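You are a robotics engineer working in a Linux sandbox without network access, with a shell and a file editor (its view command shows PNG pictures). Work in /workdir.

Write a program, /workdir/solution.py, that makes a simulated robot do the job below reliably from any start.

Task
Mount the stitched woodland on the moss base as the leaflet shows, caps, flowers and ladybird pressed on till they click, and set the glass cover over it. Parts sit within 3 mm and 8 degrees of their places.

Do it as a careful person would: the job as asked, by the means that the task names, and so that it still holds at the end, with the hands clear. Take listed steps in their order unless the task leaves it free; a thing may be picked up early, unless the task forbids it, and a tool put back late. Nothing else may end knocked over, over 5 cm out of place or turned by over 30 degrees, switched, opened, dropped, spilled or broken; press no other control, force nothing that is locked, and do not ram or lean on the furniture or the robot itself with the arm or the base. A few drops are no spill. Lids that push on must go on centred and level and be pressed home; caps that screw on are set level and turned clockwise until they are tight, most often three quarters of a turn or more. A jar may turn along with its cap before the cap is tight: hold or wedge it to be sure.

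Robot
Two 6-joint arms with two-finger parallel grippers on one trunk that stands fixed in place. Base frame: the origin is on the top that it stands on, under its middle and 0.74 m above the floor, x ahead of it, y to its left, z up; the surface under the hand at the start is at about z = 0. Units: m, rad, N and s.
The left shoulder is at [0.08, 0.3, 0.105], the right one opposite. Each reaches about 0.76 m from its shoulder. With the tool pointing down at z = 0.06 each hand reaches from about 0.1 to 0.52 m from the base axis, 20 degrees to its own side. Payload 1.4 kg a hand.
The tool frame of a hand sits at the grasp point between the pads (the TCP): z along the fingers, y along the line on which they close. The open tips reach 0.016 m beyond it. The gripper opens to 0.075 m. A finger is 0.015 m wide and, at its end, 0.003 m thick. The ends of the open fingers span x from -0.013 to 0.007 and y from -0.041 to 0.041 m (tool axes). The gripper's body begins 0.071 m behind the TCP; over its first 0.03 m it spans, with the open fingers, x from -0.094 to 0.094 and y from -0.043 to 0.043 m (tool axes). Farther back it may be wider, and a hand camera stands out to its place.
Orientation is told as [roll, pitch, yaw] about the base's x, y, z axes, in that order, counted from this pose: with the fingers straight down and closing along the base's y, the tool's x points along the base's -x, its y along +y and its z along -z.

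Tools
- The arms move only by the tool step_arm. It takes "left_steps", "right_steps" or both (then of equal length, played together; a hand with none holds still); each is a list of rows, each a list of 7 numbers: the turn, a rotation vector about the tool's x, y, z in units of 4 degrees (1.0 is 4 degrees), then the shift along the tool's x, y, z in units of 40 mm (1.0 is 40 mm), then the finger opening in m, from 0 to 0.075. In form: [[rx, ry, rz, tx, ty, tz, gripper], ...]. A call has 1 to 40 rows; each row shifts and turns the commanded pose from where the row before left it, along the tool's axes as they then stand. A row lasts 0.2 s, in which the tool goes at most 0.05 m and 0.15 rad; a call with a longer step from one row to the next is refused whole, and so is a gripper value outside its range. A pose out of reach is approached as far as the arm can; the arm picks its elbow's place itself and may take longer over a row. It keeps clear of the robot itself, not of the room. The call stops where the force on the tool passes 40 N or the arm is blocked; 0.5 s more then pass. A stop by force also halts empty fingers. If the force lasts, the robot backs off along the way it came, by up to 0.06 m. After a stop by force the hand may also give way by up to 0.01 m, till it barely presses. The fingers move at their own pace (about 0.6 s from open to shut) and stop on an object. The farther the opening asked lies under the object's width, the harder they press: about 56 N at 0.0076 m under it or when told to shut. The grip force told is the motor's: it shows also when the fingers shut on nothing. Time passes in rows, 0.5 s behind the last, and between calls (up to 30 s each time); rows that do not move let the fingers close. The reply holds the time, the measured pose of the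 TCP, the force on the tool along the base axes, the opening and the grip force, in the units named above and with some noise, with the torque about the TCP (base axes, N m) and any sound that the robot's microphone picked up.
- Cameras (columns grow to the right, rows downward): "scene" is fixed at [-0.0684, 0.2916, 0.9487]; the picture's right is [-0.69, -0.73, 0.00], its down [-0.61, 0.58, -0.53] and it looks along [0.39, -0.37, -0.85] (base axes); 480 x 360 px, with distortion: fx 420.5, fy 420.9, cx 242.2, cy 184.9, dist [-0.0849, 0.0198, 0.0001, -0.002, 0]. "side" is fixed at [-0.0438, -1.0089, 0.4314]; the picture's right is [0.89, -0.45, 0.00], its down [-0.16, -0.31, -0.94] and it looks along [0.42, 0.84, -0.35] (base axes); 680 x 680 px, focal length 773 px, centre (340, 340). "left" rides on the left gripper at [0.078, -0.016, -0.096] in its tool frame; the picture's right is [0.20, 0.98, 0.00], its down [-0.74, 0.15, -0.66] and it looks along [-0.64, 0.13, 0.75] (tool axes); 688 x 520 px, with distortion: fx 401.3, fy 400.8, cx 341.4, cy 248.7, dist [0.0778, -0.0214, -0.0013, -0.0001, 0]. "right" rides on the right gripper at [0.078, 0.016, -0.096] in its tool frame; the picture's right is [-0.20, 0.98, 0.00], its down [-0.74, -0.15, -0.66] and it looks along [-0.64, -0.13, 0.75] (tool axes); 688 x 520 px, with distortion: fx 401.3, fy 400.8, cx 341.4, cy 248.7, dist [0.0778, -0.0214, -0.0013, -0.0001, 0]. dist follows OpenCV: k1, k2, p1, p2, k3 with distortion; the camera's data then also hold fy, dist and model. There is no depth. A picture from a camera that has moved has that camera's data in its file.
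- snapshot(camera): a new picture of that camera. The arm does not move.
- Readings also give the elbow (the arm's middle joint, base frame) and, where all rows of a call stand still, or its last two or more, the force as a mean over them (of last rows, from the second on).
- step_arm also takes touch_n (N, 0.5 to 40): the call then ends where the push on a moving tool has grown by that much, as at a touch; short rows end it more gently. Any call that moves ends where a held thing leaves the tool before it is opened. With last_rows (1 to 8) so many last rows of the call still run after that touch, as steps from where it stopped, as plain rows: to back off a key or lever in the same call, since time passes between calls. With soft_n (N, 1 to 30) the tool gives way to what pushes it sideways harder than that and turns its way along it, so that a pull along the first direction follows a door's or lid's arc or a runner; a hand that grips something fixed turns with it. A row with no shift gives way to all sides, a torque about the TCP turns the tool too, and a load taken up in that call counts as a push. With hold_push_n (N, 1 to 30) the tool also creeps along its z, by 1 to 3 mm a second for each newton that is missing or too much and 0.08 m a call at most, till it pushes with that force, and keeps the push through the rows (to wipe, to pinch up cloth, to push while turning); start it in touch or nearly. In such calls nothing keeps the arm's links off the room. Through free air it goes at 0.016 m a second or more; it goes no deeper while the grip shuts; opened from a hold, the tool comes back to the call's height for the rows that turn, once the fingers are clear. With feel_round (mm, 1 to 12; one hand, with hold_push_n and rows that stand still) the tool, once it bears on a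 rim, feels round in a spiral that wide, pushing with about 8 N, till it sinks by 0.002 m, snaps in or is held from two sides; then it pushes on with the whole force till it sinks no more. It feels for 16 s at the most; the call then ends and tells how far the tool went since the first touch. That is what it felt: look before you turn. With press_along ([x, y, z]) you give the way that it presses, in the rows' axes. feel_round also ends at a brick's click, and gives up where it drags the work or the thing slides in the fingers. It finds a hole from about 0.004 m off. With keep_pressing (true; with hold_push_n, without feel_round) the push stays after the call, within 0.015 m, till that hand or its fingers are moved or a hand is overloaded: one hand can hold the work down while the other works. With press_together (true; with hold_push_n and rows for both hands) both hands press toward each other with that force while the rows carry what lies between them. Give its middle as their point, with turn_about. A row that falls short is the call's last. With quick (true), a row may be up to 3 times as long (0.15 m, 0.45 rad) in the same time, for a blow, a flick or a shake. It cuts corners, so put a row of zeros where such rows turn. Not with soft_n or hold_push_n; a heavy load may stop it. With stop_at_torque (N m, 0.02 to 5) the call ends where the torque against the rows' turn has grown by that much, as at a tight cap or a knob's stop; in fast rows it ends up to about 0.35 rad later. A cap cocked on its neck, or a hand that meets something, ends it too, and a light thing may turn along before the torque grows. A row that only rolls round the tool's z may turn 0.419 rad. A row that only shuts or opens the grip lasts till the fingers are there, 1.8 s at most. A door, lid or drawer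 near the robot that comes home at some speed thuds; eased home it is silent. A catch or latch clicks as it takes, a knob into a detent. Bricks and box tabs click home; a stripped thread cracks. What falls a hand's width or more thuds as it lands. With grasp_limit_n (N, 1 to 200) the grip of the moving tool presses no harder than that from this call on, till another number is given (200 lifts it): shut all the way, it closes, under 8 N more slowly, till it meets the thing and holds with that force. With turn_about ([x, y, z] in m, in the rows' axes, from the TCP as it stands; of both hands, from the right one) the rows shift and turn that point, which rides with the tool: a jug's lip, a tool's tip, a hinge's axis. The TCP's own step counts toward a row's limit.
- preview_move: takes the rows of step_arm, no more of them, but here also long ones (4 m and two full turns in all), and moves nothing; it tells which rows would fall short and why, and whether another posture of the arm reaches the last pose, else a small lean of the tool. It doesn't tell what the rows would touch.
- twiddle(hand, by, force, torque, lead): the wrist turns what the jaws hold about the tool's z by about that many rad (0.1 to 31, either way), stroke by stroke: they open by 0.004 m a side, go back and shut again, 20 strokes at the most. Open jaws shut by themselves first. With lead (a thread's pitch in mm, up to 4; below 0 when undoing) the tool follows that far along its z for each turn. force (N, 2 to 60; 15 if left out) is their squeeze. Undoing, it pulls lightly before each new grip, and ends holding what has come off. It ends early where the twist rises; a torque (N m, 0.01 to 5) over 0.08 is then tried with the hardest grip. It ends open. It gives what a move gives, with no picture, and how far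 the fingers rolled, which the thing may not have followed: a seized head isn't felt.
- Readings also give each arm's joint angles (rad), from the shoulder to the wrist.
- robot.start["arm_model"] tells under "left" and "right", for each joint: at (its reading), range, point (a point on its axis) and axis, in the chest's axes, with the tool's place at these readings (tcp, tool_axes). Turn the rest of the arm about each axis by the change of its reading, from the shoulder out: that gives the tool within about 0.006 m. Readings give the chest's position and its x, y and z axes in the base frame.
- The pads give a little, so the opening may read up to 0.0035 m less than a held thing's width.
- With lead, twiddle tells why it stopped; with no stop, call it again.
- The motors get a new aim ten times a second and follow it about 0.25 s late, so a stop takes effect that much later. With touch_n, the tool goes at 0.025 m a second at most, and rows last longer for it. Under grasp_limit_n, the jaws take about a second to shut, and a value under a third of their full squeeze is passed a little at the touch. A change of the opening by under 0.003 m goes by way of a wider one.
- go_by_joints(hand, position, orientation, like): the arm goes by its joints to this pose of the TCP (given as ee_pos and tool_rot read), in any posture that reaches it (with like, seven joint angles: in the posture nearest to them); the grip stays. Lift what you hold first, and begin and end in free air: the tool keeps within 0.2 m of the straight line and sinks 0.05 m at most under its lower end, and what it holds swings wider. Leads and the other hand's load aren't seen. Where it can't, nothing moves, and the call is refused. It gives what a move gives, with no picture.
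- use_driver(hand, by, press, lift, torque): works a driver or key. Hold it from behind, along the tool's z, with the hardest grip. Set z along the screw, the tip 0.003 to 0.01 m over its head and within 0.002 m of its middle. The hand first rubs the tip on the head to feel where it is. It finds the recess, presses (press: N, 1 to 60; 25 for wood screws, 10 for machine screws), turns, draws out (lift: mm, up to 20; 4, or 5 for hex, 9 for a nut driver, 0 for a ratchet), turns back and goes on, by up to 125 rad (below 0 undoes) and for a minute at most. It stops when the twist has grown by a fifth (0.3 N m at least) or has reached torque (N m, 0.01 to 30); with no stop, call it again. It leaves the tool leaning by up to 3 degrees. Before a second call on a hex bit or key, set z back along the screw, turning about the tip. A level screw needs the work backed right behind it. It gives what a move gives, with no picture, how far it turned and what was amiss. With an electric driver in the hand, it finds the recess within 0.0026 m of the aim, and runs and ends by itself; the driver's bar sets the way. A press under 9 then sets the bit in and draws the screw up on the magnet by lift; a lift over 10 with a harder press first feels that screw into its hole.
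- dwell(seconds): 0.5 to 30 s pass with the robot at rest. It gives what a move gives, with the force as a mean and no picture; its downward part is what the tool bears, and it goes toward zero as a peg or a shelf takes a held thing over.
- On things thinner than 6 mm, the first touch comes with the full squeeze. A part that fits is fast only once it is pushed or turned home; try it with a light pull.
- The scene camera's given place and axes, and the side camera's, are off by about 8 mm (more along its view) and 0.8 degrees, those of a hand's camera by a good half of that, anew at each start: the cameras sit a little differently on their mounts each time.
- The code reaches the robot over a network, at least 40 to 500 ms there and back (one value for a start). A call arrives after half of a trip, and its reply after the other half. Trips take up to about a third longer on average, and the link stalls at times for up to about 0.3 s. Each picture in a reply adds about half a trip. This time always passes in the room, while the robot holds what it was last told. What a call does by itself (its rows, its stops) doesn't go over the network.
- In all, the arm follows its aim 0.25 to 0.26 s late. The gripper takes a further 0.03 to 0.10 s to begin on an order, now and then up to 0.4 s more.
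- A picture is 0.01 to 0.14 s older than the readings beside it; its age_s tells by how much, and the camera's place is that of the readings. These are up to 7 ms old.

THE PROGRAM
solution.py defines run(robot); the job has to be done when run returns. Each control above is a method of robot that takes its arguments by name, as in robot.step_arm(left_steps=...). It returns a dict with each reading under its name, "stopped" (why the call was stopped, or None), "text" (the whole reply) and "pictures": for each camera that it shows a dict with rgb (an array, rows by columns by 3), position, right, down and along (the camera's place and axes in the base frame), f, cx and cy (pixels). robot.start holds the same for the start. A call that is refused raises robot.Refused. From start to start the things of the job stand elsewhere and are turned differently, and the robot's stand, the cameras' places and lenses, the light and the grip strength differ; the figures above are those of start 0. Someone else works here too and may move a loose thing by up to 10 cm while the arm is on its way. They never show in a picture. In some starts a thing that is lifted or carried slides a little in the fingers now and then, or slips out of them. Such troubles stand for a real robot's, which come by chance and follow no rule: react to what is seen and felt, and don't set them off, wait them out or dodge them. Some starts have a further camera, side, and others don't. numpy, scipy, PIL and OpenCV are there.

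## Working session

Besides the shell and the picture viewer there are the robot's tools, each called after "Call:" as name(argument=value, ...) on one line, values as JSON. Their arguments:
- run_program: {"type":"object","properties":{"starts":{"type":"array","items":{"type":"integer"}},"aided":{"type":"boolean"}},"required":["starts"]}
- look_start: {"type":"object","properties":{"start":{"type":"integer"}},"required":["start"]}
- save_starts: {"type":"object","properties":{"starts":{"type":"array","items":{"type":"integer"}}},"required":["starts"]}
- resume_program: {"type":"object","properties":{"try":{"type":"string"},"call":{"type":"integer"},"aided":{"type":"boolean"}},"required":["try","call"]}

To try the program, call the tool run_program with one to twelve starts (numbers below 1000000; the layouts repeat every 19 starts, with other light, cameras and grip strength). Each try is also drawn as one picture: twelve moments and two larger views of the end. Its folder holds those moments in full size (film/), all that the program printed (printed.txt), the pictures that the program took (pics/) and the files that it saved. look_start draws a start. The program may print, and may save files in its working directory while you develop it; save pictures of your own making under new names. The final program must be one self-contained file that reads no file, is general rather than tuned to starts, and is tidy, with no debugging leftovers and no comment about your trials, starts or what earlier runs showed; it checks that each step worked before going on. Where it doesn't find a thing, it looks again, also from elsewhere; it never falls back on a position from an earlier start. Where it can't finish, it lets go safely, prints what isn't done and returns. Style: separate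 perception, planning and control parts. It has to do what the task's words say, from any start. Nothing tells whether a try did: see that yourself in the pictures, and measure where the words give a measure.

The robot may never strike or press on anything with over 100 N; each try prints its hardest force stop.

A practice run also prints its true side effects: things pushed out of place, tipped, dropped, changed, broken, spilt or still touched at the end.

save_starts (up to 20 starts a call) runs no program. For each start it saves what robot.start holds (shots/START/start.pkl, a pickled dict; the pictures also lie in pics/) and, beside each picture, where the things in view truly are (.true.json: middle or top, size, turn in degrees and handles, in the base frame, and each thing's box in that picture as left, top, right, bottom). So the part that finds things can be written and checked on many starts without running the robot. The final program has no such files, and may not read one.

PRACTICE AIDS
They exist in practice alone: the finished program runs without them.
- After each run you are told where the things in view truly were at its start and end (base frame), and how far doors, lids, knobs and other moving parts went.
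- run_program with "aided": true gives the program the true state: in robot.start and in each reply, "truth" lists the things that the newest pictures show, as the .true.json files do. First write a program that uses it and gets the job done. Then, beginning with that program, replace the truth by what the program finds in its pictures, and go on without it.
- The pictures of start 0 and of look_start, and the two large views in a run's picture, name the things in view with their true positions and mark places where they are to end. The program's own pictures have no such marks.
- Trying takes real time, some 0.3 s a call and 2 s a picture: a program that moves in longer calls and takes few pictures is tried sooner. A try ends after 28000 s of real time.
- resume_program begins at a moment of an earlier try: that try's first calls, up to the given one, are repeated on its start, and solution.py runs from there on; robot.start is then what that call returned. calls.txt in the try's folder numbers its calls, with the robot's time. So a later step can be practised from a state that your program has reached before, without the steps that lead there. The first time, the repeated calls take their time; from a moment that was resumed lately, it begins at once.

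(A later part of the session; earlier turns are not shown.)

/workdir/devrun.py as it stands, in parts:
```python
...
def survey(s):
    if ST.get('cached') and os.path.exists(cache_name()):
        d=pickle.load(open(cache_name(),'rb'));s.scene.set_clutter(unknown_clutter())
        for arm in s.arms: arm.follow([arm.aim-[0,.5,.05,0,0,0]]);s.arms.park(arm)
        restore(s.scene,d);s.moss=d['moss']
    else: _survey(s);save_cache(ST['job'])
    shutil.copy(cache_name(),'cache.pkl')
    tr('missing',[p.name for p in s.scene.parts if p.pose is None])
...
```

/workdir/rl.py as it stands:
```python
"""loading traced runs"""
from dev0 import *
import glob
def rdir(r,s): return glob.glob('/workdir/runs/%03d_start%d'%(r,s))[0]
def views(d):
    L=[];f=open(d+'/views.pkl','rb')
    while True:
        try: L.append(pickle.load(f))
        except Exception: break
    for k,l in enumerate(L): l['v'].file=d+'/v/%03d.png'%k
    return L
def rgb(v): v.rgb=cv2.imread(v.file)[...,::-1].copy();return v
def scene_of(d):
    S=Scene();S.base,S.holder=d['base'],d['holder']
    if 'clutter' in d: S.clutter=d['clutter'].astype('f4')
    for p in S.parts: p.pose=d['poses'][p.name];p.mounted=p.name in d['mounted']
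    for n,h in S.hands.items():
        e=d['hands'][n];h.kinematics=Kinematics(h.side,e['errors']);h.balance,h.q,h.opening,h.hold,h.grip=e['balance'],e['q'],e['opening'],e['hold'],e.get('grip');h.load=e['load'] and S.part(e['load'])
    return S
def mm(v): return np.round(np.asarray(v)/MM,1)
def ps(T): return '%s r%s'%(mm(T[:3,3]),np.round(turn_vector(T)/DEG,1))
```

Call:
run_program(starts=[0,2,8,9,10,15], aided=true)

```text
start 0: the program ran to its end; ended at 12 s after 6 calls; force stops 0; side effects: none; picture: runs/015_start0/film.png
truly, at the start (base frame, m): moss base middle [0.316, -0.13, 0.017], turned -90.0 degrees; stitched snail middle [0.514, 0.139, 0.018], turned -112.0 degrees; stitched acorn middle [0.113, -0.031, 0.021], turned 73.0 degrees; stitched acorn middle [0.478, -0.073, 0.021], turned 152.0 degrees; tall fern middle [0.578, 0.173, 0.005], turned -175.0 degrees; short fern middle [0.492, 0.222, 0.005], turned 6.0 degrees; short toadstool stalk middle [0.565, 0.217, 0.023], turned 133.0 degrees; medium toadstool stalk middle [0.525, 0.321, 0.033], turned 141.0 degrees; tall toadstool stalk middle [0.421, 0.19, 0.05], turned -90.0 degrees; short flower stem middle [0.088, 0.065, 0.027], turned -18.0 degrees; tall flower stem middle [0.421, 0.12, 0.046], turned -90.0 degrees; glass cover middle [0.243, -0.502, 0.091], turned 56.0 degrees; toadstool cap middle [0.459, -0.292, 0.009], turned 30.0 degrees; toadstool cap middle [0.321, -0.287, 0.01], turned -137.0 degrees; toadstool cap middle [0.223, -0.298, 0.014], turned -45.0 degrees; flower head middle [0.464, -0.025, 0.009], turned 169.0 degrees
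truly, at the end (base frame, m): moss base middle [0.316, -0.13, 0.017], turned -90.0 degrees; stitched snail middle [0.514, 0.139, 0.018], turned -112.0 degrees; stitched acorn middle [0.113, -0.031, 0.021], turned 73.0 degrees; stitched acorn middle [0.478, -0.073, 0.021], turned 152.0 degrees; tall fern middle [0.578, 0.173, 0.005], turned -175.0 degrees; short fern middle [0.492, 0.222, 0.005], turned 6.0 degrees; short toadstool stalk middle [0.565, 0.217, 0.023], turned 133.0 degrees; medium toadstool stalk middle [0.525, 0.321, 0.033], turned 141.0 degrees; tall toadstool stalk middle [0.421, 0.19, 0.05], turned -90.0 degrees; short flower stem middle [0.088, 0.065, 0.027], turned -18.0 degrees; tall flower stem middle [0.421, 0.12, 0.046], turned -90.0 degrees; glass cover middle [0.243, -0.502, 0.091], turned 56.0 degrees; toadstool cap middle [0.459, -0.292, 0.009], turned 30.0 degrees; toadstool cap middle [0.321, -0.287, 0.01], turned -137.0 degrees; toadstool cap middle [0.223, -0.298, 0.014], turned -45.0 degrees; flower head middle [0.464, -0.025, 0.009], turned 169.0 degrees
Setback: no hand can bring the tall stalk to its place.
Setback: no hand can bring the tall stalk to its place.
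Setback: no hand can bring the tall stalk to its place.
Setback: no hand can bring the outer acorn to its place.
Setback: no hand can bring the outer acorn to its place.
cpu 16 views 0

start 2: the program ran to its end; ended at 445 s after 328 calls; force stops 0; side effects: wd stem0 is still touched; picture: runs/015_start2/film.png
truly, at the start (base frame, m): moss base middle [0.316, -0.03, 0.017], turned -90.0 degrees; stitched snail middle [0.133, 0.406, 0.018], turned -48.0 degrees; stitched acorn middle [0.472, 0.096, 0.021], turned -49.0 degrees; stitched acorn middle [0.526, 0.278, 0.021], turned 65.0 degrees; tall fern middle [0.581, 0.201, 0.005], turned -52.0 degrees; short fern middle [0.456, -0.073, 0.005], turned 51.0 degrees; short toadstool stalk middle [0.585, 0.292, 0.023], turned -87.0 degrees; medium toadstool stalk middle [0.132, 0.06, 0.033], turned 98.0 degrees; tall toadstool stalk middle [0.421, 0.29, 0.05], turned -90.0 degrees; short flower stem middle [0.324, 0.101, 0.027], turned -58.0 degrees; tall flower stem middle [0.421, 0.22, 0.046], turned -90.0 degrees; glass cover middle [0.248, -0.399, 0.091], turned 81.0 degrees; toadstool cap middle [0.448, -0.256, 0.009], turned 90.0 degrees; toadstool cap middle [0.305, -0.241, 0.01], turned 118.0 degrees; toadstool cap middle [0.159, -0.19, 0.014], turned 24.0 degrees; flower head middle [0.178, 0.308, 0.009], turned 29.0 degrees
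truly, at the end (base frame, m): moss base middle [0.316, -0.031, 0.017], turned -90.0 degrees; stitched snail middle [0.133, 0.406, 0.018], turned -48.0 degrees; stitched acorn middle [0.472, 0.096, 0.021], turned -49.0 degrees; stitched acorn middle [0.526, 0.278, 0.021], turned 65.0 degrees; tall fern middle [0.581, 0.201, 0.005], turned -52.0 degrees; short fern middle [0.456, -0.073, 0.005], turned 51.0 degrees; short toadstool stalk middle [0.585, 0.292, 0.023], turned -87.0 degrees; medium toadstool stalk middle [0.132, 0.06, 0.033], turned 98.0 degrees; tall toadstool stalk middle [0.348, -0.034, 0.066], turned -124.0 degrees; short flower stem middle [0.273, 0.018, 0.061], turned -79.0 degrees; tall flower stem middle [0.421, 0.22, 0.046], turned -90.0 degrees; glass cover middle [0.248, -0.399, 0.091], turned 81.0 degrees; toadstool cap middle [0.448, -0.256, 0.009], turned 90.0 degrees; toadstool cap middle [0.305, -0.241, 0.01], turned 118.0 degrees; toadstool cap middle [0.159, -0.19, 0.014], turned 24.0 degrees; flower head middle [0.178, 0.308, 0.009], turned 29.0 degrees
CAP
cpu 33 views 141

start 8: the program ran to its end; ended at 522 s after 279 calls; force stops 0; side effects: wd stem1 is still touched; picture: runs/015_start8/film.png
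truly, at the start (base frame, m): moss base middle [0.339, -0.061, 0.017], turned -89.0 degrees; stitched snail middle [0.397, 0.44, 0.018], turned -139.0 degrees; stitched acorn middle [0.162, 0.385, 0.021], turned 140.0 degrees; stitched acorn middle [0.579, 0.248, 0.021], turned 16.0 degrees; tall fern middle [0.243, 0.106, 0.005], turned 93.0 degrees; short fern middle [0.464, 0.17, 0.005], turned 14.0 degrees; short toadstool stalk middle [0.505, 0.288, 0.023], turned -146.0 degrees; medium toadstool stalk middle [0.457, 0.436, 0.033], turned 24.0 degrees; tall toadstool stalk middle [0.411, 0.295, 0.05], turned -89.0 degrees; short flower stem middle [0.175, 0.006, 0.027], turned 164.0 degrees; tall flower stem middle [0.412, 0.225, 0.046], turned -89.0 degrees; glass cover middle [0.256, -0.43, 0.091], turned -95.0 degrees; toadstool cap middle [0.445, -0.362, 0.009], turned -42.0 degrees; toadstool cap middle [0.43, -0.219, 0.01], turned -77.0 degrees; toadstool cap middle [0.235, -0.244, 0.014], turned -111.0 degrees; flower head middle [0.477, 0.238, 0.009], turned -84.0 degrees
truly, at the end (base frame, m): moss base middle [0.339, -0.062, 0.017], turned -89.0 degrees; stitched snail middle [0.397, 0.44, 0.018], turned -139.0 degrees; stitched acorn middle [0.297, -0.052, 0.044], turned -99.0 degrees; stitched acorn middle [0.579, 0.248, 0.021], turned 16.0 degrees; tall fern middle [0.243, 0.106, 0.005], turned 93.0 degrees; short fern middle [0.464, 0.17, 0.005], turned 14.0 degrees; short toadstool stalk middle [0.505, 0.288, 0.023], turned -146.0 degrees; medium toadstool stalk middle [0.457, 0.436, 0.033], turned 24.0 degrees; tall toadstool stalk middle [0.411, 0.295, 0.05], turned -89.0 degrees; short flower stem middle [0.175, 0.006, 0.027], turned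 164.0 degrees; tall flower stem middle [0.339, -0.126, 0.079], turned -142.0 degrees; glass cover middle [0.256, -0.43, 0.091], turned -95.0 degrees; toadstool cap middle [0.43, -0.219, 0.01], turned -77.0 degrees; toadstool cap middle [0.235, -0.244, 0.014], turned -111.0 degrees; flower head middle [0.477, 0.238, 0.009], turned -84.0 degrees; flower head middle [0.2, 0.223, 0.011], turned 46.0 degrees
Setback: the inner acorn does not sit in its place.
CAP
cpu 40 views 114

start 9: the program ran to its end; ended at 12 s after 6 calls; force stops 0; side effects: none; picture: runs/015_start9/film.png
truly, at the start (base frame, m): moss base middle [0.292, -0.145, 0.017], turned -96.0 degrees; stitched snail middle [0.425, 0.323, 0.018], turned -157.0 degrees; stitched acorn middle [0.482, 0.153, 0.021], turned 179.0 degrees; stitched acorn middle [0.195, 0.325, 0.021], turned 131.0 degrees; tall fern middle [0.141, 0.245, 0.005], turned -82.0 degrees; short fern middle [0.33, 0.324, 0.005], turned -106.0 degrees; short toadstool stalk middle [0.557, 0.113, 0.023], turned -77.0 degrees; medium toadstool stalk middle [0.141, 0.303, 0.033], turned -2.0 degrees; tall toadstool stalk middle [0.409, 0.189, 0.05], turned -87.0 degrees; short flower stem middle [0.138, -0.167, 0.027], turned 74.0 degrees; tall flower stem middle [0.413, 0.119, 0.046], turned -87.0 degrees; glass cover middle [0.226, -0.484, 0.091], turned 81.0 degrees; toadstool cap middle [0.463, -0.375, 0.009], turned -156.0 degrees; toadstool cap middle [0.379, -0.339, 0.01], turned -87.0 degrees; toadstool cap middle [0.25, -0.313, 0.014], turned -62.0 degrees; flower head middle [0.469, 0.035, 0.009], turned 80.0 degrees
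truly, at the end (base frame, m): moss base middle [0.292, -0.145, 0.017], turned -96.0 degrees; stitched snail middle [0.425, 0.323, 0.018], turned -157.0 degrees; stitched acorn middle [0.482, 0.153, 0.021], turned 179.0 degrees; stitched acorn middle [0.195, 0.325, 0.021], turned 131.0 degrees; tall fern middle [0.141, 0.245, 0.005], turned -82.0 degrees; short fern middle [0.33, 0.324, 0.005], turned -106.0 degrees; short toadstool stalk middle [0.557, 0.113, 0.023], turned -77.0 degrees; medium toadstool stalk middle [0.141, 0.303, 0.033], turned -2.0 degrees; tall toadstool stalk middle [0.409, 0.189, 0.05], turned -87.0 degrees; short flower stem middle [0.138, -0.167, 0.027], turned 74.0 degrees; tall flower stem middle [0.413, 0.119, 0.046], turned -87.0 degrees; glass cover middle [0.226, -0.484, 0.091], turned 81.0 degrees; toadstool cap middle [0.463, -0.375, 0.009], turned -156.0 degrees; toadstool cap middle [0.379, -0.339, 0.01], turned -87.0 degrees; toadstool cap middle [0.25, -0.313, 0.014], turned -62.0 degrees; flower head middle [0.469, 0.035, 0.009], turned 80.0 degrees
Setback: no hand can bring the medium stalk to its place.
Setback: no hand can bring the medium stalk to its place.
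Setback: no hand can bring the medium stalk to its place.
Setback: no hand can bring the snail to its place.
Setback: no hand can bring the snail to its place.
cpu 8 views 0

start 10: the program ran to its end; ended at 484 s after 336 calls; force stops 0; side effects: wd stalk0 is still touched; picture: runs/015_start10/film.png
truly, at the start (base frame, m): moss base middle [0.33, -0.129, 0.017], turned -87.0 degrees; stitched snail middle [0.154, 0.302, 0.018], turned 179.0 degrees; stitched acorn middle [0.06, 0.086, 0.021], turned -13.0 degrees; stitched acorn middle [0.112, 0.097, 0.021], turned 168.0 degrees; tall fern middle [0.508, 0.25, 0.005], turned 29.0 degrees; short fern middle [0.559, 0.132, 0.005], turned 21.0 degrees; short toadstool stalk middle [0.153, 0.117, 0.023], turned 151.0 degrees; medium toadstool stalk middle [0.316, 0.326, 0.033], turned 94.0 degrees; tall toadstool stalk middle [0.421, 0.19, 0.05], turned -90.0 degrees; short flower stem middle [0.129, 0.256, 0.027], turned 49.0 degrees; tall flower stem middle [0.421, 0.12, 0.046], turned -90.0 degrees; glass cover middle [0.44, -0.483, 0.091], turned 0.0 degrees; toadstool cap middle [0.175, -0.393, 0.009], turned -63.0 degrees; toadstool cap middle [0.156, -0.217, 0.01], turned 99.0 degrees; toadstool cap middle [0.255, -0.323, 0.014], turned 111.0 degrees; flower head middle [0.147, -0.066, 0.009], turned 15.0 degrees
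truly, at the end (base frame, m): moss base middle [0.324, -0.13, 0.017], turned -90.0 degrees; stitched snail middle [0.154, 0.302, 0.018], turned 179.0 degrees; stitched acorn middle [0.06, 0.086, 0.021], turned -13.0 degrees; stitched acorn middle [0.112, 0.097, 0.021], turned 168.0 degrees; tall fern middle [0.508, 0.25, 0.005], turned 29.0 degrees; short fern middle [0.559, 0.132, 0.005], turned 21.0 degrees; short toadstool stalk middle [0.304, -0.149, 0.045], turned -58.0 degrees; medium toadstool stalk middle [0.316, 0.326, 0.033], turned 94.0 degrees; tall toadstool stalk middle [0.421, 0.19, 0.05], turned -90.0 degrees; short flower stem middle [0.129, 0.256, 0.027], turned 49.0 degrees; tall flower stem middle [0.321, -0.192, 0.062], turned -1.0 degrees; glass cover middle [0.44, -0.483, 0.091], turned 0.0 degrees; toadstool cap middle [0.175, -0.393, 0.009], turned -63.0 degrees; toadstool cap middle [0.156, -0.217, 0.01], turned 99.0 degrees; toadstool cap middle [0.255, -0.323, 0.014], turned 111.0 degrees; flower head middle [0.147, -0.066, 0.009], turned 15.0 degrees
CAP
cpu 37 views 161

start 15: the program ran to its end; ended at 534 s after 278 calls; force stops 0; side effects: wd stalk1 is still touched; picture: runs/015_start15/film.png
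truly, at the start (base frame, m): moss base middle [0.304, 0.152, 0.017], turned -89.0 degrees; stitched snail middle [0.113, 0.544, 0.018], turned -108.0 degrees; stitched acorn middle [0.136, 0.129, 0.021], turned -20.0 degrees; stitched acorn middle [0.176, 0.456, 0.021], turned 132.0 degrees; tall fern middle [0.507, 0.532, 0.005], turned -166.0 degrees; short fern middle [0.587, 0.588, 0.005], turned 15.0 degrees; short toadstool stalk middle [0.161, 0.214, 0.023], turned 60.0 degrees; medium toadstool stalk middle [0.54, 0.452, 0.033], turned -45.0 degrees; tall toadstool stalk middle [0.421, 0.49, 0.05], turned -90.0 degrees; short flower stem middle [0.158, 0.31, 0.027], turned -90.0 degrees; tall flower stem middle [0.421, 0.42, 0.046], turned -90.0 degrees; glass cover middle [0.405, -0.208, 0.091], turned -5.0 degrees; toadstool cap middle [0.051, 0.077, 0.009], turned 114.0 degrees; toadstool cap middle [0.105, -0.11, 0.01], turned -79.0 degrees; toadstool cap middle [0.235, -0.031, 0.014], turned -124.0 degrees; flower head middle [0.413, 0.583, 0.027], turned 156.0 degrees
truly, at the end (base frame, m): moss base middle [0.303, 0.155, 0.017], turned -91.0 degrees; stitched snail middle [0.195, 0.028, 0.007], turned -86.0 degrees; stitched acorn middle [0.136, 0.129, 0.021], turned -20.0 degrees; stitched acorn middle [0.176, 0.456, 0.021], turned 132.0 degrees; tall fern middle [0.507, 0.532, 0.005], turned -166.0 degrees; short fern middle [0.587, 0.588, 0.005], turned 15.0 degrees; short toadstool stalk middle [0.161, 0.214, 0.023], turned 60.0 degrees; medium toadstool stalk middle [0.314, 0.202, 0.069], turned -110.0 degrees; tall toadstool stalk middle [0.421, 0.49, 0.05], turned -90.0 degrees; short flower stem middle [0.158, 0.31, 0.027], turned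 -90.0 degrees; tall flower stem middle [0.421, 0.42, 0.046], turned -90.0 degrees; glass cover middle [0.405, -0.208, 0.091], turned -5.0 degrees; toadstool cap middle [0.051, 0.077, 0.009], turned 114.0 degrees; toadstool cap middle [0.105, -0.11, 0.01], turned -79.0 degrees; toadstool cap middle [0.235, -0.031, 0.014], turned -124.0 degrees; flower head middle [0.413, 0.583, 0.027], turned 156.0 degrees
Setback: the snail did not go home.
Setback: the snail is not where it was.
Setback: the left hand did not get hold of the snail.
CAP
cpu 32 views 106
```

```bash
cd /workdir; sed -i "s/restore(s.scene,d);s.moss=d\['moss'\]/restore(s.scene,d);s.moss=d['moss'];s.scene.sought=[]/" devrun.py; cat > pk.py <<'E'
import sys,re
for s in sys.argv[2:]:
    for l in open('runs/%03d_start%s/trace.txt'%(int(sys.argv[1]),s)):
        t=re.sub(r'\s+',' ',l[18:]).strip().replace('[ ','[').replace(' ]',']')
        if t.startswith('> mount'): print('\n',s,t,end='')
        elif t.startswith('> try_seat'): print('\n',t[11:],end='')
        elif t.startswith('peek'):
            m=re.match(r'peek (\w+) j\[(.*?)\] c\[(.*?)\] f\[(.*?)\] sw(\S+) (.*)#(\d+)',t);T=re.search(r'\[(.*)\]',m[6])
            print(' |',m[1],'j'+m[2].split()[2],'c'+m[3].split()[2],'f[%s]'%m[4],'T%s'%(T and T[1].split()[2]),'t'+(m[6].split() or ['?'])[-1],'#'+m[7] if m[1]=='hover' else '',end='')
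        elif t.startswith('= True') or t.startswith('= False'): print('',t[2],end='')
E
python3 pk.py 15 2 8
```

```text
 2 > mount tall stalk 13/57/-20
 [-0. 0.] | hover j14.3 c13.3 f[0.5 -0.4 13.5] T13.5 t1 #5 | dip j9.9 c9.8 f[0.4 -0.2 9.9] T10.5 t1  | p7 j-0.5 c-0.1 f[-0.2 -0.1 -0.] T0.5 t2  T
 [0. 0.] | hover j15.4 c15.6 f[0.2 -0.2 15.6] T15.5 t1 #13 | dip j5.5 c5.7 f[-0.2 -0.3 5.5] T5.5 t2  T
 [0. 0.] | hover j14.1 c15.2 f[1.4 1.4 15.3] T15.5 t1 #19 | dip j9.4 c10.5 f[0.9 0.9 10.5] T10.5 t1  | feel j-0.4 c0.2 f[-0.2 0.1 0.2] T0.5 t2  T
 [1.6 -1.2] | hover j15.4 c15.3 f[1. -1.7 15.4] T15.5 t1 #27 | dip j11.4 c11.9 f[0.8 -2.4 12.] T11.5 t2  | p7 j10.5 c11.9 f[0.8 -2.4 11.9] T11.5 t2  | p13 j9.5 c11.9 f[1. -2.3 11.8] T11.5 t2  F
 [-1.6 -1.2] | hover j15.7 c15.9 f[2.7 1.5 16.] T15.5 t1 #37 | dip j10.6 c11.7 f[1.7 0.8 11.6] T11.5 t2  | di40 j4. c5. f[-0.3 -0.6 5.] T4.5 t3  T
 [-0.7 -1.9] | hover j14.5 c14.6 f[3. -0.5 14.7] T14.5 t2 #45 | dip j11.3 c12.3 f[2.9 -0.7 12.2] T12.5 t2  | feel j11.2 c12.2 f[4.3 0.3 12.2] T12.5 t1  F
 [-2.3 2.6] | hover j16.9 c16.5 f[0.9 3.4 16.5] T16.5 t2 #53 | dip j11.7 c12.5 f[0.2 2.9 12.4] T12.5 t2  | p7 j11. c12.5 f[0.2 2.9 12.4] T12.5 t2  | p13 j10.2 c12.5 f[0.2 2.8 12.4] T12.5 t2  F
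 [3.4 -0.7] | hover j14.9 c15.2 f[-1.3 -3.9 15.3] T14.5 t2 #63 | dip j11.5 c12.3 f[-1.3 -3.9 12.3] T11.5 t2  | di40 j11.7 c12.4 f[-1. -3.6 12.3] T11.5 t2  | di70 j11.2 c12.3 f[-0.7 -3.4 12.3] T11.5 t2  F
 [3.2 1.4] | hover j14.3 c14. f[-2.6 -1.8 14.] T13.5 t2 #73 | dip j11.3 c12.5 f[-2.6 -1.8 12.5] T11.5 t2  | feel j0.4 c0.6 f[-0.2 -0.1 0.6] T0.5 t1  T
 2 > mount ('left', 'tall stalk')
 [0. 0.] F
 [0. 0.] F
 [-1.4 0.] F
 [1.4 0.] F
 [0. 1.4] T
 2 > mount short stem 13/39/0
 [-0. 0.] | hover j16.9 c16.1 f[-0.1 0.1 15.9] T18.5 t1 #92 | dip j8.6 c8.7 f[-1.1 -0.7 8.6] T11.5 t1  | p7 j7.8 c8.3 f[-1.4 -0.2 8.2] T10.5 t1  | p13 j6.6 c7.6 f[-1.6 0.3 7.5] T10.5 t2  F
 [0. 0.] | hover j14.7 c14.8 f[0.2 1. 14.8] T18.5 t1 #102 | dip j7.8 c8. f[-1. 0.2 7.9] T11.5 t1  | di40 j3.4 c3.3 f[-2. 0.9 3.2] T6.5 t2  T
 [0. 0.] | hover j15.8 c16. f[1.6 0.3 15.8] T19.5 t1 #110 | dip j8.2 c8.6 f[0.2 -0.5 8.5] T12.5 t1  | feel j8. c8.6 f[1.6 -0.8 8.6] T12.5 t1  F
 [1.6 -1.2] | hover j16.7 c16.3 f[3.8 1.4 16.2] T20.5 t0 #118 | dip j8.1 c8.4 f[2.7 0.1 8.2] T12.5 t1  | p7 j7.2 c8.3 f[2.8 0.2 8.2] T11.5 t1  | p13 j6.6 c8.3 f[2.7 0.1 8.1] T11.5 t1  F
 [-1.6 -1.2] | hover j15.6 c15.6 f[0.8 3.7 15.5] T19.5 t1 #128 | dip j7.8 c7.8 f[-0.1 2.2 7.7] T12.5 t1  | di40 j7.8 c7.8 f[-0. 2.2 7.7] T12.5 t1  | di70 j-3.8 c-3.7 f[-3. 1.2 -3.8] T0.5 t3  T
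 [-0.7 -1.9] | hover j15.5 c15.3 f[2.1 2.3 15.3] T19.5 t1 #138 | dip j7.6 c7.8 f[1.2 0.9 7.7] T12.5 t2 
 8 > mount inner acorn 19/22/0
 [-0. 0.] | hover j13.6 c14.2 f[1.5 -0.1 13.9] T18. t2 #5 | dip j7.1 c8.1 f[0.1 -0.2 7.7] T12. t1  | p7 j5.8 c8.1 f[-0. 0. 7.6] T12. t1  | p13 j4.8 c8. f[-0. 0.1 7.5] T12. t1  F
 [0. -0.] | hover j14.3 c14.8 f[-0.1 -1.3 14.4] T19. t2 #15 | dip j6.6 c7.3 f[-1.1 -2. 7.3] T12. t1  | di40 j6.4 c7.4 f[-1.4 -1.2 7.2] T12. t1  | di70 j5.6 c7.3 f[-1.5 -1.3 7.1] T12. t2  F
 [0. 0.] | hover j17.5 c17.7 f[1.8 0.9 17.7] T23. t3 #25 | dip j5.7 c6.7 f[-0.1 0.4 6.5] T12. t2  | feel j4.4 c6.4 f[-0.1 2.1 6.2] T12. t6  T
 [1.2 1.6] | hover j14.2 c14.3 f[1.8 1.9 14.2] T20. t2 #33 | dip j5.3 c6.4 f[0.1 1.6 6.3] T12. t1  T
 [-0.4 2.] | hover j15.3 c15.3 f[3.6 1.6 15.4] T22. t2 #39 | dip j4.6 c5.8 f[2.2 0.5 5.8] T12. t1  T
 [1.9 -0.5] | hover j14.5 c14.7 f[-0.3 2. 14.8] T21. t3 #45 | dip j4.9 c5.7 f[-1.8 1.2 5.6] T12. t2  T
 [3.1 -1.6] | hover j15.6 c16.1 f[-2.7 3.1 16.] T22. t2 #51 | dip j4.7 c5.7 f[-4.1 2.7 5.4] T12. t1  T
 [0.5 -3.5] | hover j14.4 c15.2 f[-1.2 -0.8 15.] T22. t2 #57 | dip j4.4 c5.5 f[-2.5 -1.5 5.4] T12. t0  T
 [-2.4 -2.6] | hover j14.3 c14.3 f[-0.6 -2.9 14.3] T21. t2 #63 | dip j5. c5.5 f[-1.2 -4.4 5.7] T12. t1  T
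 8 > mount ('left', 'inner acorn')
 [0. 0.] T
 8 > mount tall stem 9/28/20
 [-0. 0.] | hover j16. c15.7 f[1. 0.3 15.5] T18.5 t1 #87 | dip j6.5 c7.5 f[0.8 -0.7 7.3] T10.5 t1  | p7 j4.2 c7.2 f[0.9 -1. 6.9] T10.5 t1  | p13 j-5.1 c-2.8 f[0.3 -1.3 -3.1] T0.5 t2  T
 [0. -0.] | hover j36.6 c36.9 f[5. 13.6 36.9] T39.5 t5 #95 | dip j15.7 c15.5 f[6.4 16. 15.4] T17.5 t4  | di40 j15.5 c16.8 f[6.9 16. 16.7] T19.5 t4  | di70 j15.7 c16.2 f[11.2 15.7 16.1] T18.5 t4  F
 [0. 0.] | hover j40.7 c40. f[3.1 13.4 40.] T41.5 t5 #103 | dip j20.6 c20.2 f[6.3 16.5 20.] T21.5 t5  | feel j7.5 c10.9 f[14.2 25.6 11.1] T11.5 t14  F
 [1.2 1.6] | hover j15. c13.8 f[1.7 1.5 13.5] T15.5 t1 #108 | dip j9.6 c9.9 f[1. 1.3 9.6] T11.5 t1  | p7 j7.8 c9.9 f[0.9 1.5 9.7] T11.5 t2  | p13 j5.8 c9.8 f[1.1 1.5 9.5] T11.5 t2  F
 [-0.4 2.]
```

```bash
cd /workdir; python3 pk.py 15 10 15 | cut -c1-230; for s in 2 8 10 15; do grep -E "> pick|confirm|measure_load" runs/015_start$s/trace.txt | grep -A4 "> pick" | cut -c19-150; done; cat tmp/chain2.log
```

```text
 10 > mount tall stem 9/54/30
 [0. 0.] | hover j16.2 c15.8 f[-1.6 1. 15.6] T14.5 t0 #5 | dip j2.2 c2.3 f[0.1 0.1 2.1] T0.5 t3  T
 [0. 0.] | hover j15.4 c14.7 f[-1.4 0.8 14.6] T14.5 t1 #11 | dip j2.8 c2.4 f[0.2 0.1 2.1] T1.5 t3  T
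 [-0. 0.] | hover j15.4 c15.1 f[-0.9 1.6 15.] T14.5 t1 #17 | dip j11.1 c11. f[0.1 0.6 10.8] T10.5 t2  | feel j1.3 c1.5 f[0.8 -0.1 1.1] T0.5 t4  T
 [1.9 -0.5] | hover j15.4 c15.3 f[0. 2.8 15.1] T15.5 t1 #25 | dip j12.1 c12. f[1.8 2.6 11.7] T12.5 t1  | p7 j10.8 c11.8 f[2.8 3.2 11.6] T12.5 t1  | p13 j9.9 c11.8 f[1.9 2.4 11.6] T11.5 t1  F
 [1.8 -0.9] | hover j16.5 c16.6 f[-0.4 1.6 16.4] T17.5 t2 #35 | dip j11.5 c11.3 f[-0.6 1.1 11.2] T12.5 t2  | di40 j11.3 c11.4 f[0.5 2.5 11.3] T12.5 t2  | di70 j10.7 c11.4 f[1. 3.1 11.3] T12.5 t2  F
 [0.3 -2.] | hover j14.9 c14.8 f[-2. 1.7 14.7] T16.5 t1 #45 | dip j10.7 c11.2 f[-0.8 1.6 11.1] T12.5 t1  | feel j1.1 c0.4 f[0.8 0.1 0.2] T1.5 t7  T
 [-2.4 -2.6] | hover j15.7 c15.5 f[-4.1 0.9 15.4] T16.5 t1 #53 | dip j10.8 c10.3 f[-1.5 0.8 10.2] T11.5 t3  | p7 j7.9 c8.6 f[0.4 0.4 8.6] T10.5 t3  | p13 j-2.5 c-1.3 f[0.1 -0.7 -1.3] T0.5 t3  T
 [3.3 -1.3] | hover j16.9 c16.8 f[-0.2 4.4 16.8] T18.5 t0 #63 | dip j10.7 c10.4 f[2. 4.3 10.4] T12.5 t3  | di40 j10.9 c10.6 f[2.9 5. 10.6] T12.5 t3  | di70 j10.1 c10.7 f[3.1 5.3 10.6] T12.5 t4  F
 [-3.3 1.2] | hover j15.1 c15. f[-2.9 -3.2 14.9] T16.5 t1 #73 | dip j10.4 c10.3 f[-0.8 -3.1 10.3] T12.5 t2  | feel j-0.7 c-1. f[0.6 0.6 -1.1] T0.5 t5  T
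 10 > mount ('right', 'tall stem')
 [0. 0.] T
 10 > mount short stalk 13/31/0
 [0. 0.] | hover j17. c16.4 f[0.1 1.2 16.6] T17.5 t1 #86 | dip j9.6 c9.6 f[0.7 0.2 9.7] T10.5 t2  | p7 j9.1 c9.3 f[0.1 -0.1 9.4] T10.5 t2  | p13 j-1.1 c-0.7 f[-0.2 -0.5 -0.6] T0.5 t3  T
 [0. 0.] | hover j14.6 c14.9 f[-0.4 1.5 15.] T15.5 t1 #96 | dip j2.9 c2.8 f[-0. -0.2 3.] T3.5 t3  T
 [-0. 0.] | hover j15.8 c16. f[-1.2 1.5 16.1] T16.5 t1 #102 | dip j9. c9.4 f[-0.1 0.3 9.5] T10.5 t2  | feel j-1. c-0.6 f[0.1 0.2 -0.5] T0.5 t1  T
 [1.9 -0.5] | hover j15. c15.3 f[-0.2 2.6 15.3] T16.5 t0 #110 | dip j11. c11.1 f[0.6 1.8 11.1] T11.5 t2  | p7 j10.4 c11.1 f[0.6 1.8 11.2] T11.5 t2  | p13 j10. c11.1 f[0.7 1.7 11.1] T11.5 t2  F
 [1.8 -0.9] | hover j16.3 c15.8 f[0.1 2.6 15.9] T16.5 t1 #120 | dip j11.6 c11.2 f[1.1 1.9 11.3] T11.5 t2  | di40 j11.6 c11.2 f[1.3 1.9 11.3] T11.5 t3  | di70 j11.4 c11.1 f[1.3 1.9 11.2] T11.5 t3  F
 [0.3 -2.] | hover j16.1 c16. f[-2.4 2.4 16.] T16.5 t1 #130 | dip j11.1 c10.9 f[-1.2 1.5 10.9] T11.5 t2  | feel j0.5 c-0.1 f[0.6 0.1 -0.] T0.5 t4  T
 [-2.4 -2.6] | hover j15.7 c15.4 f[-5.1 1.8 15.6] T16.5 t1 #138 | dip j11.4 c11.4 f[-4.4 1.2 11.4] T12.5 t2  | p7 j10.8 c11.4 f[-4.4 1.2 11.5] T12.5 t2  | p13 j10.3 c11.4 f[-4.4 1.2 11.4] T12.5 t2  F
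 [3.3 -1.3] | hover j15.3 c15.4 f[0.7 4.1 15.4] T15.5 t1 #148 | dip j11.3 c11.5 f[1.8 3.4 11.5] T12.5 t2  | di40 j11.3 c11.5 f[1.8 3.8 11.6] T12.5 t2  | di70 j11.3 c11.5 f[2.1 4.2 11.6] T12.5 t2  F
 [-3.3 1.2] | hover j16.1 c16.2 f[-2. -1.9 16.2] T16.5 t1 #158 | dip j11.1 c11.5 f[-1.1 -2.7 11.5] T11.5 t2 
 15 > mount snail 13/27/10
 [0. -0.] | hover j15.6 c15.5 f[-1.1 0. 15.4] T15.1 t4 #5 | dip j10.7 c10.6 f[-1.6 -0.6 10.4] T10.1 t4  | p7 j3. c2.9 f[-2.4 -0.5 2.7] T3.1 t4  T
 [-0. -0.] | hover j15.9 c15.7 f[-1.4 0.6 15.4] T16.1 t6 #13 | dip j10.6 c10.6 f[-0.8 -0.4 10.5] T10.1 t6  | di40 j5.3 c5.3 f[-1.5 -0.2 5.2] T5.1 t6  T
 [0. -0.] | hover j16. c15.5 f[-0.8 -0.2 15.4] T16.1 t6 #21 | dip j10.7 c10.5 f[-1.2 -0.4 10.4] T11.1 t7  | feel j3. c2.9 f[-2.3 -0.2 2.8] T3.1 t7  T
 [-1.9 0.7] | hover j16.2 c16. f[-2.2 -0.7 15.9] T16.1 t7 #29 | dip j9.5 c9.6 f[-1.8 -0.1 9.5] T9.1 t8  | p7 j3.6 c4. f[-2.5 -0.1 3.9] T4.1 t8  T
 [-2. 0.4] | hover j16.1 c15.8 f[-2.8 -0.5 15.7] T16.1 t7 #37 | dip j9.1 c6.8 f[-2.9 -0.1 6.7] T7.1 t8  | di40 j5.7 c5.4 f[-3.1 0. 5.3] T6.1 t8  T
 [-0.8 1.9] | hover j15.3 c15.2 f[-1.3 -1.9 15.1] T16.1 t8 #45 | dip j11.6 c11.8 f[-1.7 -3.3 11.7] T13.1 t9  | feel j10.1 c10.8 f[2.9 -0.5 10.6] T12.1 t10  F
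 [2.4 -2.5] | hover j16. c15.6 f[2. 3.3 15.5] T17.1 t10 #53 | dip j10.4 c10.6 f[2.6 1.1 10.6] T12.1 t12  | p7 j9.6 c10.6 f[3. 1. 10.6] T12.1 t12  | p13 j8.9 c10.6 f[2.9 1. 10.5] T12.1 t12  F
 [-2.9 1.9] | hover j15.9 c15.6 f[-3.3 -1.6 15.7] T17.1 t11 #63 | dip j11.7 c11.7 f[-2.8 -3.2 11.6] T13.1 t12  | di40 j11.5 c11.5 f[-0. -2.7 11.5] T13.1 t13  | di70 j11. c11.5 f[1. -2.4 11.5] T13.1 t13  F
 [0.5 -3.5] | hover j15.2 c14.9 f[0.8 4.4 14.8] T17.1 t12 #73 | dip j11.2 c10.8 f[2.7 2. 10.8] T12.1 t14  | feel j8.4 c9.7 f[3.1 0.6 9.7] T11.1 t18  F
 15 > mount ('left', 'snail')
 [0. 0.] F
 [0. 0.] F
 [-1.4 0.] F
 [1.4 0.] F
 [0. 1.4] F
 [0. -1.4] F
 [-2.8 0.] F
 [2.8 0.] F
 15 > mount medium stalk 13/51/-20
 [0. -0.] | hover j15.4 c15.3 f[0.2 0.3 15.4] T14.5 t1 #102 | dip j4.9 c4.7 f[-0.1 -0.9 4.8] T4.5 t3  T
 [-0. -0.]
 > pick ('left', 'tall stalk', '[424.4 306.1   7.5] r[ 0.1 -0.2 36.8]')
  confirm [ 0.6 -0.8  0.4] r[-0.1  0.3 -0.9]
  measure_load 0.74 hold [0.2 0.2 0. ] r[-0.5  0.1  0.2]  T tilt 0
 measure_load 0.85 hold [0.5 0.2 0. ] r[-0.3 -0.8  0.2]  T [ 2.6  0.3 27.5] tilt 1
 measure_load 0.85 hold [ 0.7  0.2 -0.1] r[-0.2 -1.1  0.1]  T [ 1.6 -1.7 16.5] tilt 1

 > pick ('left', 'short stem', '[335.1 113.1   0. ] r[-0.  -0.1 -5.8]')
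  confirm [1.1 0.1 0. ] r[-0.  -0.1 -0.7]
  measure_load 0.68 hold [-0.7  0.8  0.9] r[-0.6  1.2  0. ]  T [-75.4  48.4   2.5] tilt 1
 measure_load 0.79 hold [-0.8  0.5  1.2] r[-0.3  1.1  0. ]  T [ 2.  -2.1 27.5] tilt 1
 measure_load 0.80 hold [-0.9  0.6  1.4] r[-0.4  0.9  0.1]  T [ 5.  -1.1 19.5] tilt 1
 > pick ('left', 'inner acorn', '[152.1 389.2  -1. ] r[-0.2 -0.1 -5.9]')
  confirm [1.6 0.6 0.5] r[-0.1 -0.1  0.3]
  measure_load 0.82 hold [-0.8  0.9 -0.8] r[ 1.3 -0.  -0.1]  T tilt 1
 measure_load 0.84 hold [-0.8  1.  -0. ] r[ 1.8 -0.6 -0.1]  T [-0.1  1.3 27. ] tilt 0
 measure_load 0.82 hold [-1.1  1.1  0.3] r[ 1.9 -0.8 -0.1]  T [-0.1  0.3 18. ] tilt 1

 > pick ('left', 'tall stem', '[409.1 238.2   5.4] r[  0.1  -0.1 -17.5]')
  confirm [-0.8 -1.5 -0.2] r[ 0.2 -0.3  0.2]
  measure_load 0.69 hold [0.4 0.8 0.2] r[0.6 0.1 0.3]  T tilt 1
 measure_load 0.57 hold [0.1 1.  0.2] r[0.2 0.  0.1]  T [-1.1  2.9 28.5] tilt 1
 measure_load 0.58 hold [-0.   0.8  0.5] r[0.5 0.2 0.2]  T [ 2.9  0.9 18.5] tilt 1
 > pick ('right', 'tall stem', '[413.3 127.8   5.4] r[ 0.2 -0.  -8.7]')
  confirm [-3.4  1.4 -0.1] r[-0.4 -0.1 -0. ]
  measure_load 0.80 hold [1.2 0.4 0.8] r[-0.9 -0.6 -0.5]  T tilt 1
 measure_load 0.76 hold [1.1 0.2 1. ] r[-0.5 -1.2 -0.3]  T [ 0.8 -1.2 22.5] tilt 1
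 measure_load 0.77 hold [1.1 0.2 1.2] r[-0.3 -1.1 -0.2]  T [ 1.8 -1.3 14.5] tilt 0

 > pick ('right', 'short stalk', '[145.3 120.   -1.7] r[ 0.2 -0.1 10.9]')
  confirm [-1.1 -0.7 -0.2] r[-0.1 -0.1  0.1]
  measure_load 0.78 hold [ 0.9 -0.4  1.6] r[ 0.8 -1.3 -0. ]  T tilt 1
 measure_load 0.76 hold [ 0.9 -0.2  1.6] r[ 0.7 -0.9 -0. ]  T [ 1.6 -3.2 28.5] tilt 0
 measure_load 0.84 hold [ 1.1 -0.1  1.7] r[ 0.8 -2.   0. ]  T [ 1.5 -1.2 17.5] tilt 0
 > pick ('left', 'snail', '[109.6 537.7  -0.7] r[   0.1    0.1 -106.6]')
  confirm [-0.8 -0.2  0.7] r[ 0.  -0.1  0.4]
  measure_load 0.49 hold [0.3 0.3 0.8] r[ 0.7  1.  -0.1]  T tilt 2
 measure_load 0.69 hold [-0.1 -0.   1. ] r[ 1.  -3.5 -0.5]  T [-1.3 -1.2 24.1] tilt 1
 measure_load 0.67 hold [-0.3  0.3  1. ] r[ 1.4 -5.8 -0.7]  T [ 2.7 -1.2 15.1] tilt 4

 > pick ('left', 'snail', '[155.4  44.3   5.5] r[85.5 29.8 28.9]')
  confirm [0.3 1.9 1.2] r[-0.2 -0.1 -2.4]
 > pick ('left', 'medium stalk', '[534.1 440.7  -0.7] r[ 0.4 -0.1 -9.5]')
  confirm [-1.1  0.1 -2.2] r[-0.  -0.2 -1.8]
  measure_load 0.73 hold [-0.5 -0.2  0.3] r[ 0.3 -0.5 -0.2]  T tilt 1
 measure_load 0.79 hold [ 1.2 -0.2  1.5] r[-0.1 -4.2 -0.1]  T [ 2.  -0.6 25.5] tilt 1
 measure_load 0.85 hold [-0.6 -0.1  0.2] r[ 0.4 -0.1 -0.2]  T [ 2.  -1.6 16.5] tilt 5
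113 of 118
71 of 81
61 of 63
91 of 94
68 of 85
108 of 118
20 5 0.1757
250 51 0.2314
500 99 0.2481
750 146 0.2456
1000 185 0.2425
1250 228 0.2505
1500 274 0.2344
1750 321 0.2463
2000 366 0.2556
2250 408 0.2473
2500 453 0.241
2750 497 0.2361
3000 546 0.2314
3250 587 0.2388
3500 631 0.2275
3750 676 0.2297
4000 724 0.221
```

```bash
cd /workdir; SEG=1 H=90 N=380 C=5 timeout 200 python3 vw.py 15 15 2 4 5 44 45; cp v/a.png v/b.png; SEG=1 H=90 N=380 C=5 timeout 200 python3 vw.py 15 8 1 4 5 6 7; python3 -c "
import cv2,numpy as np;cv2.imwrite('/workdir/v/a.png',np.vstack([cv2.imread('/workdir/v/b.png'),cv2.imread('/workdir/v/a.png')]))"
```

```text
(no output)
```

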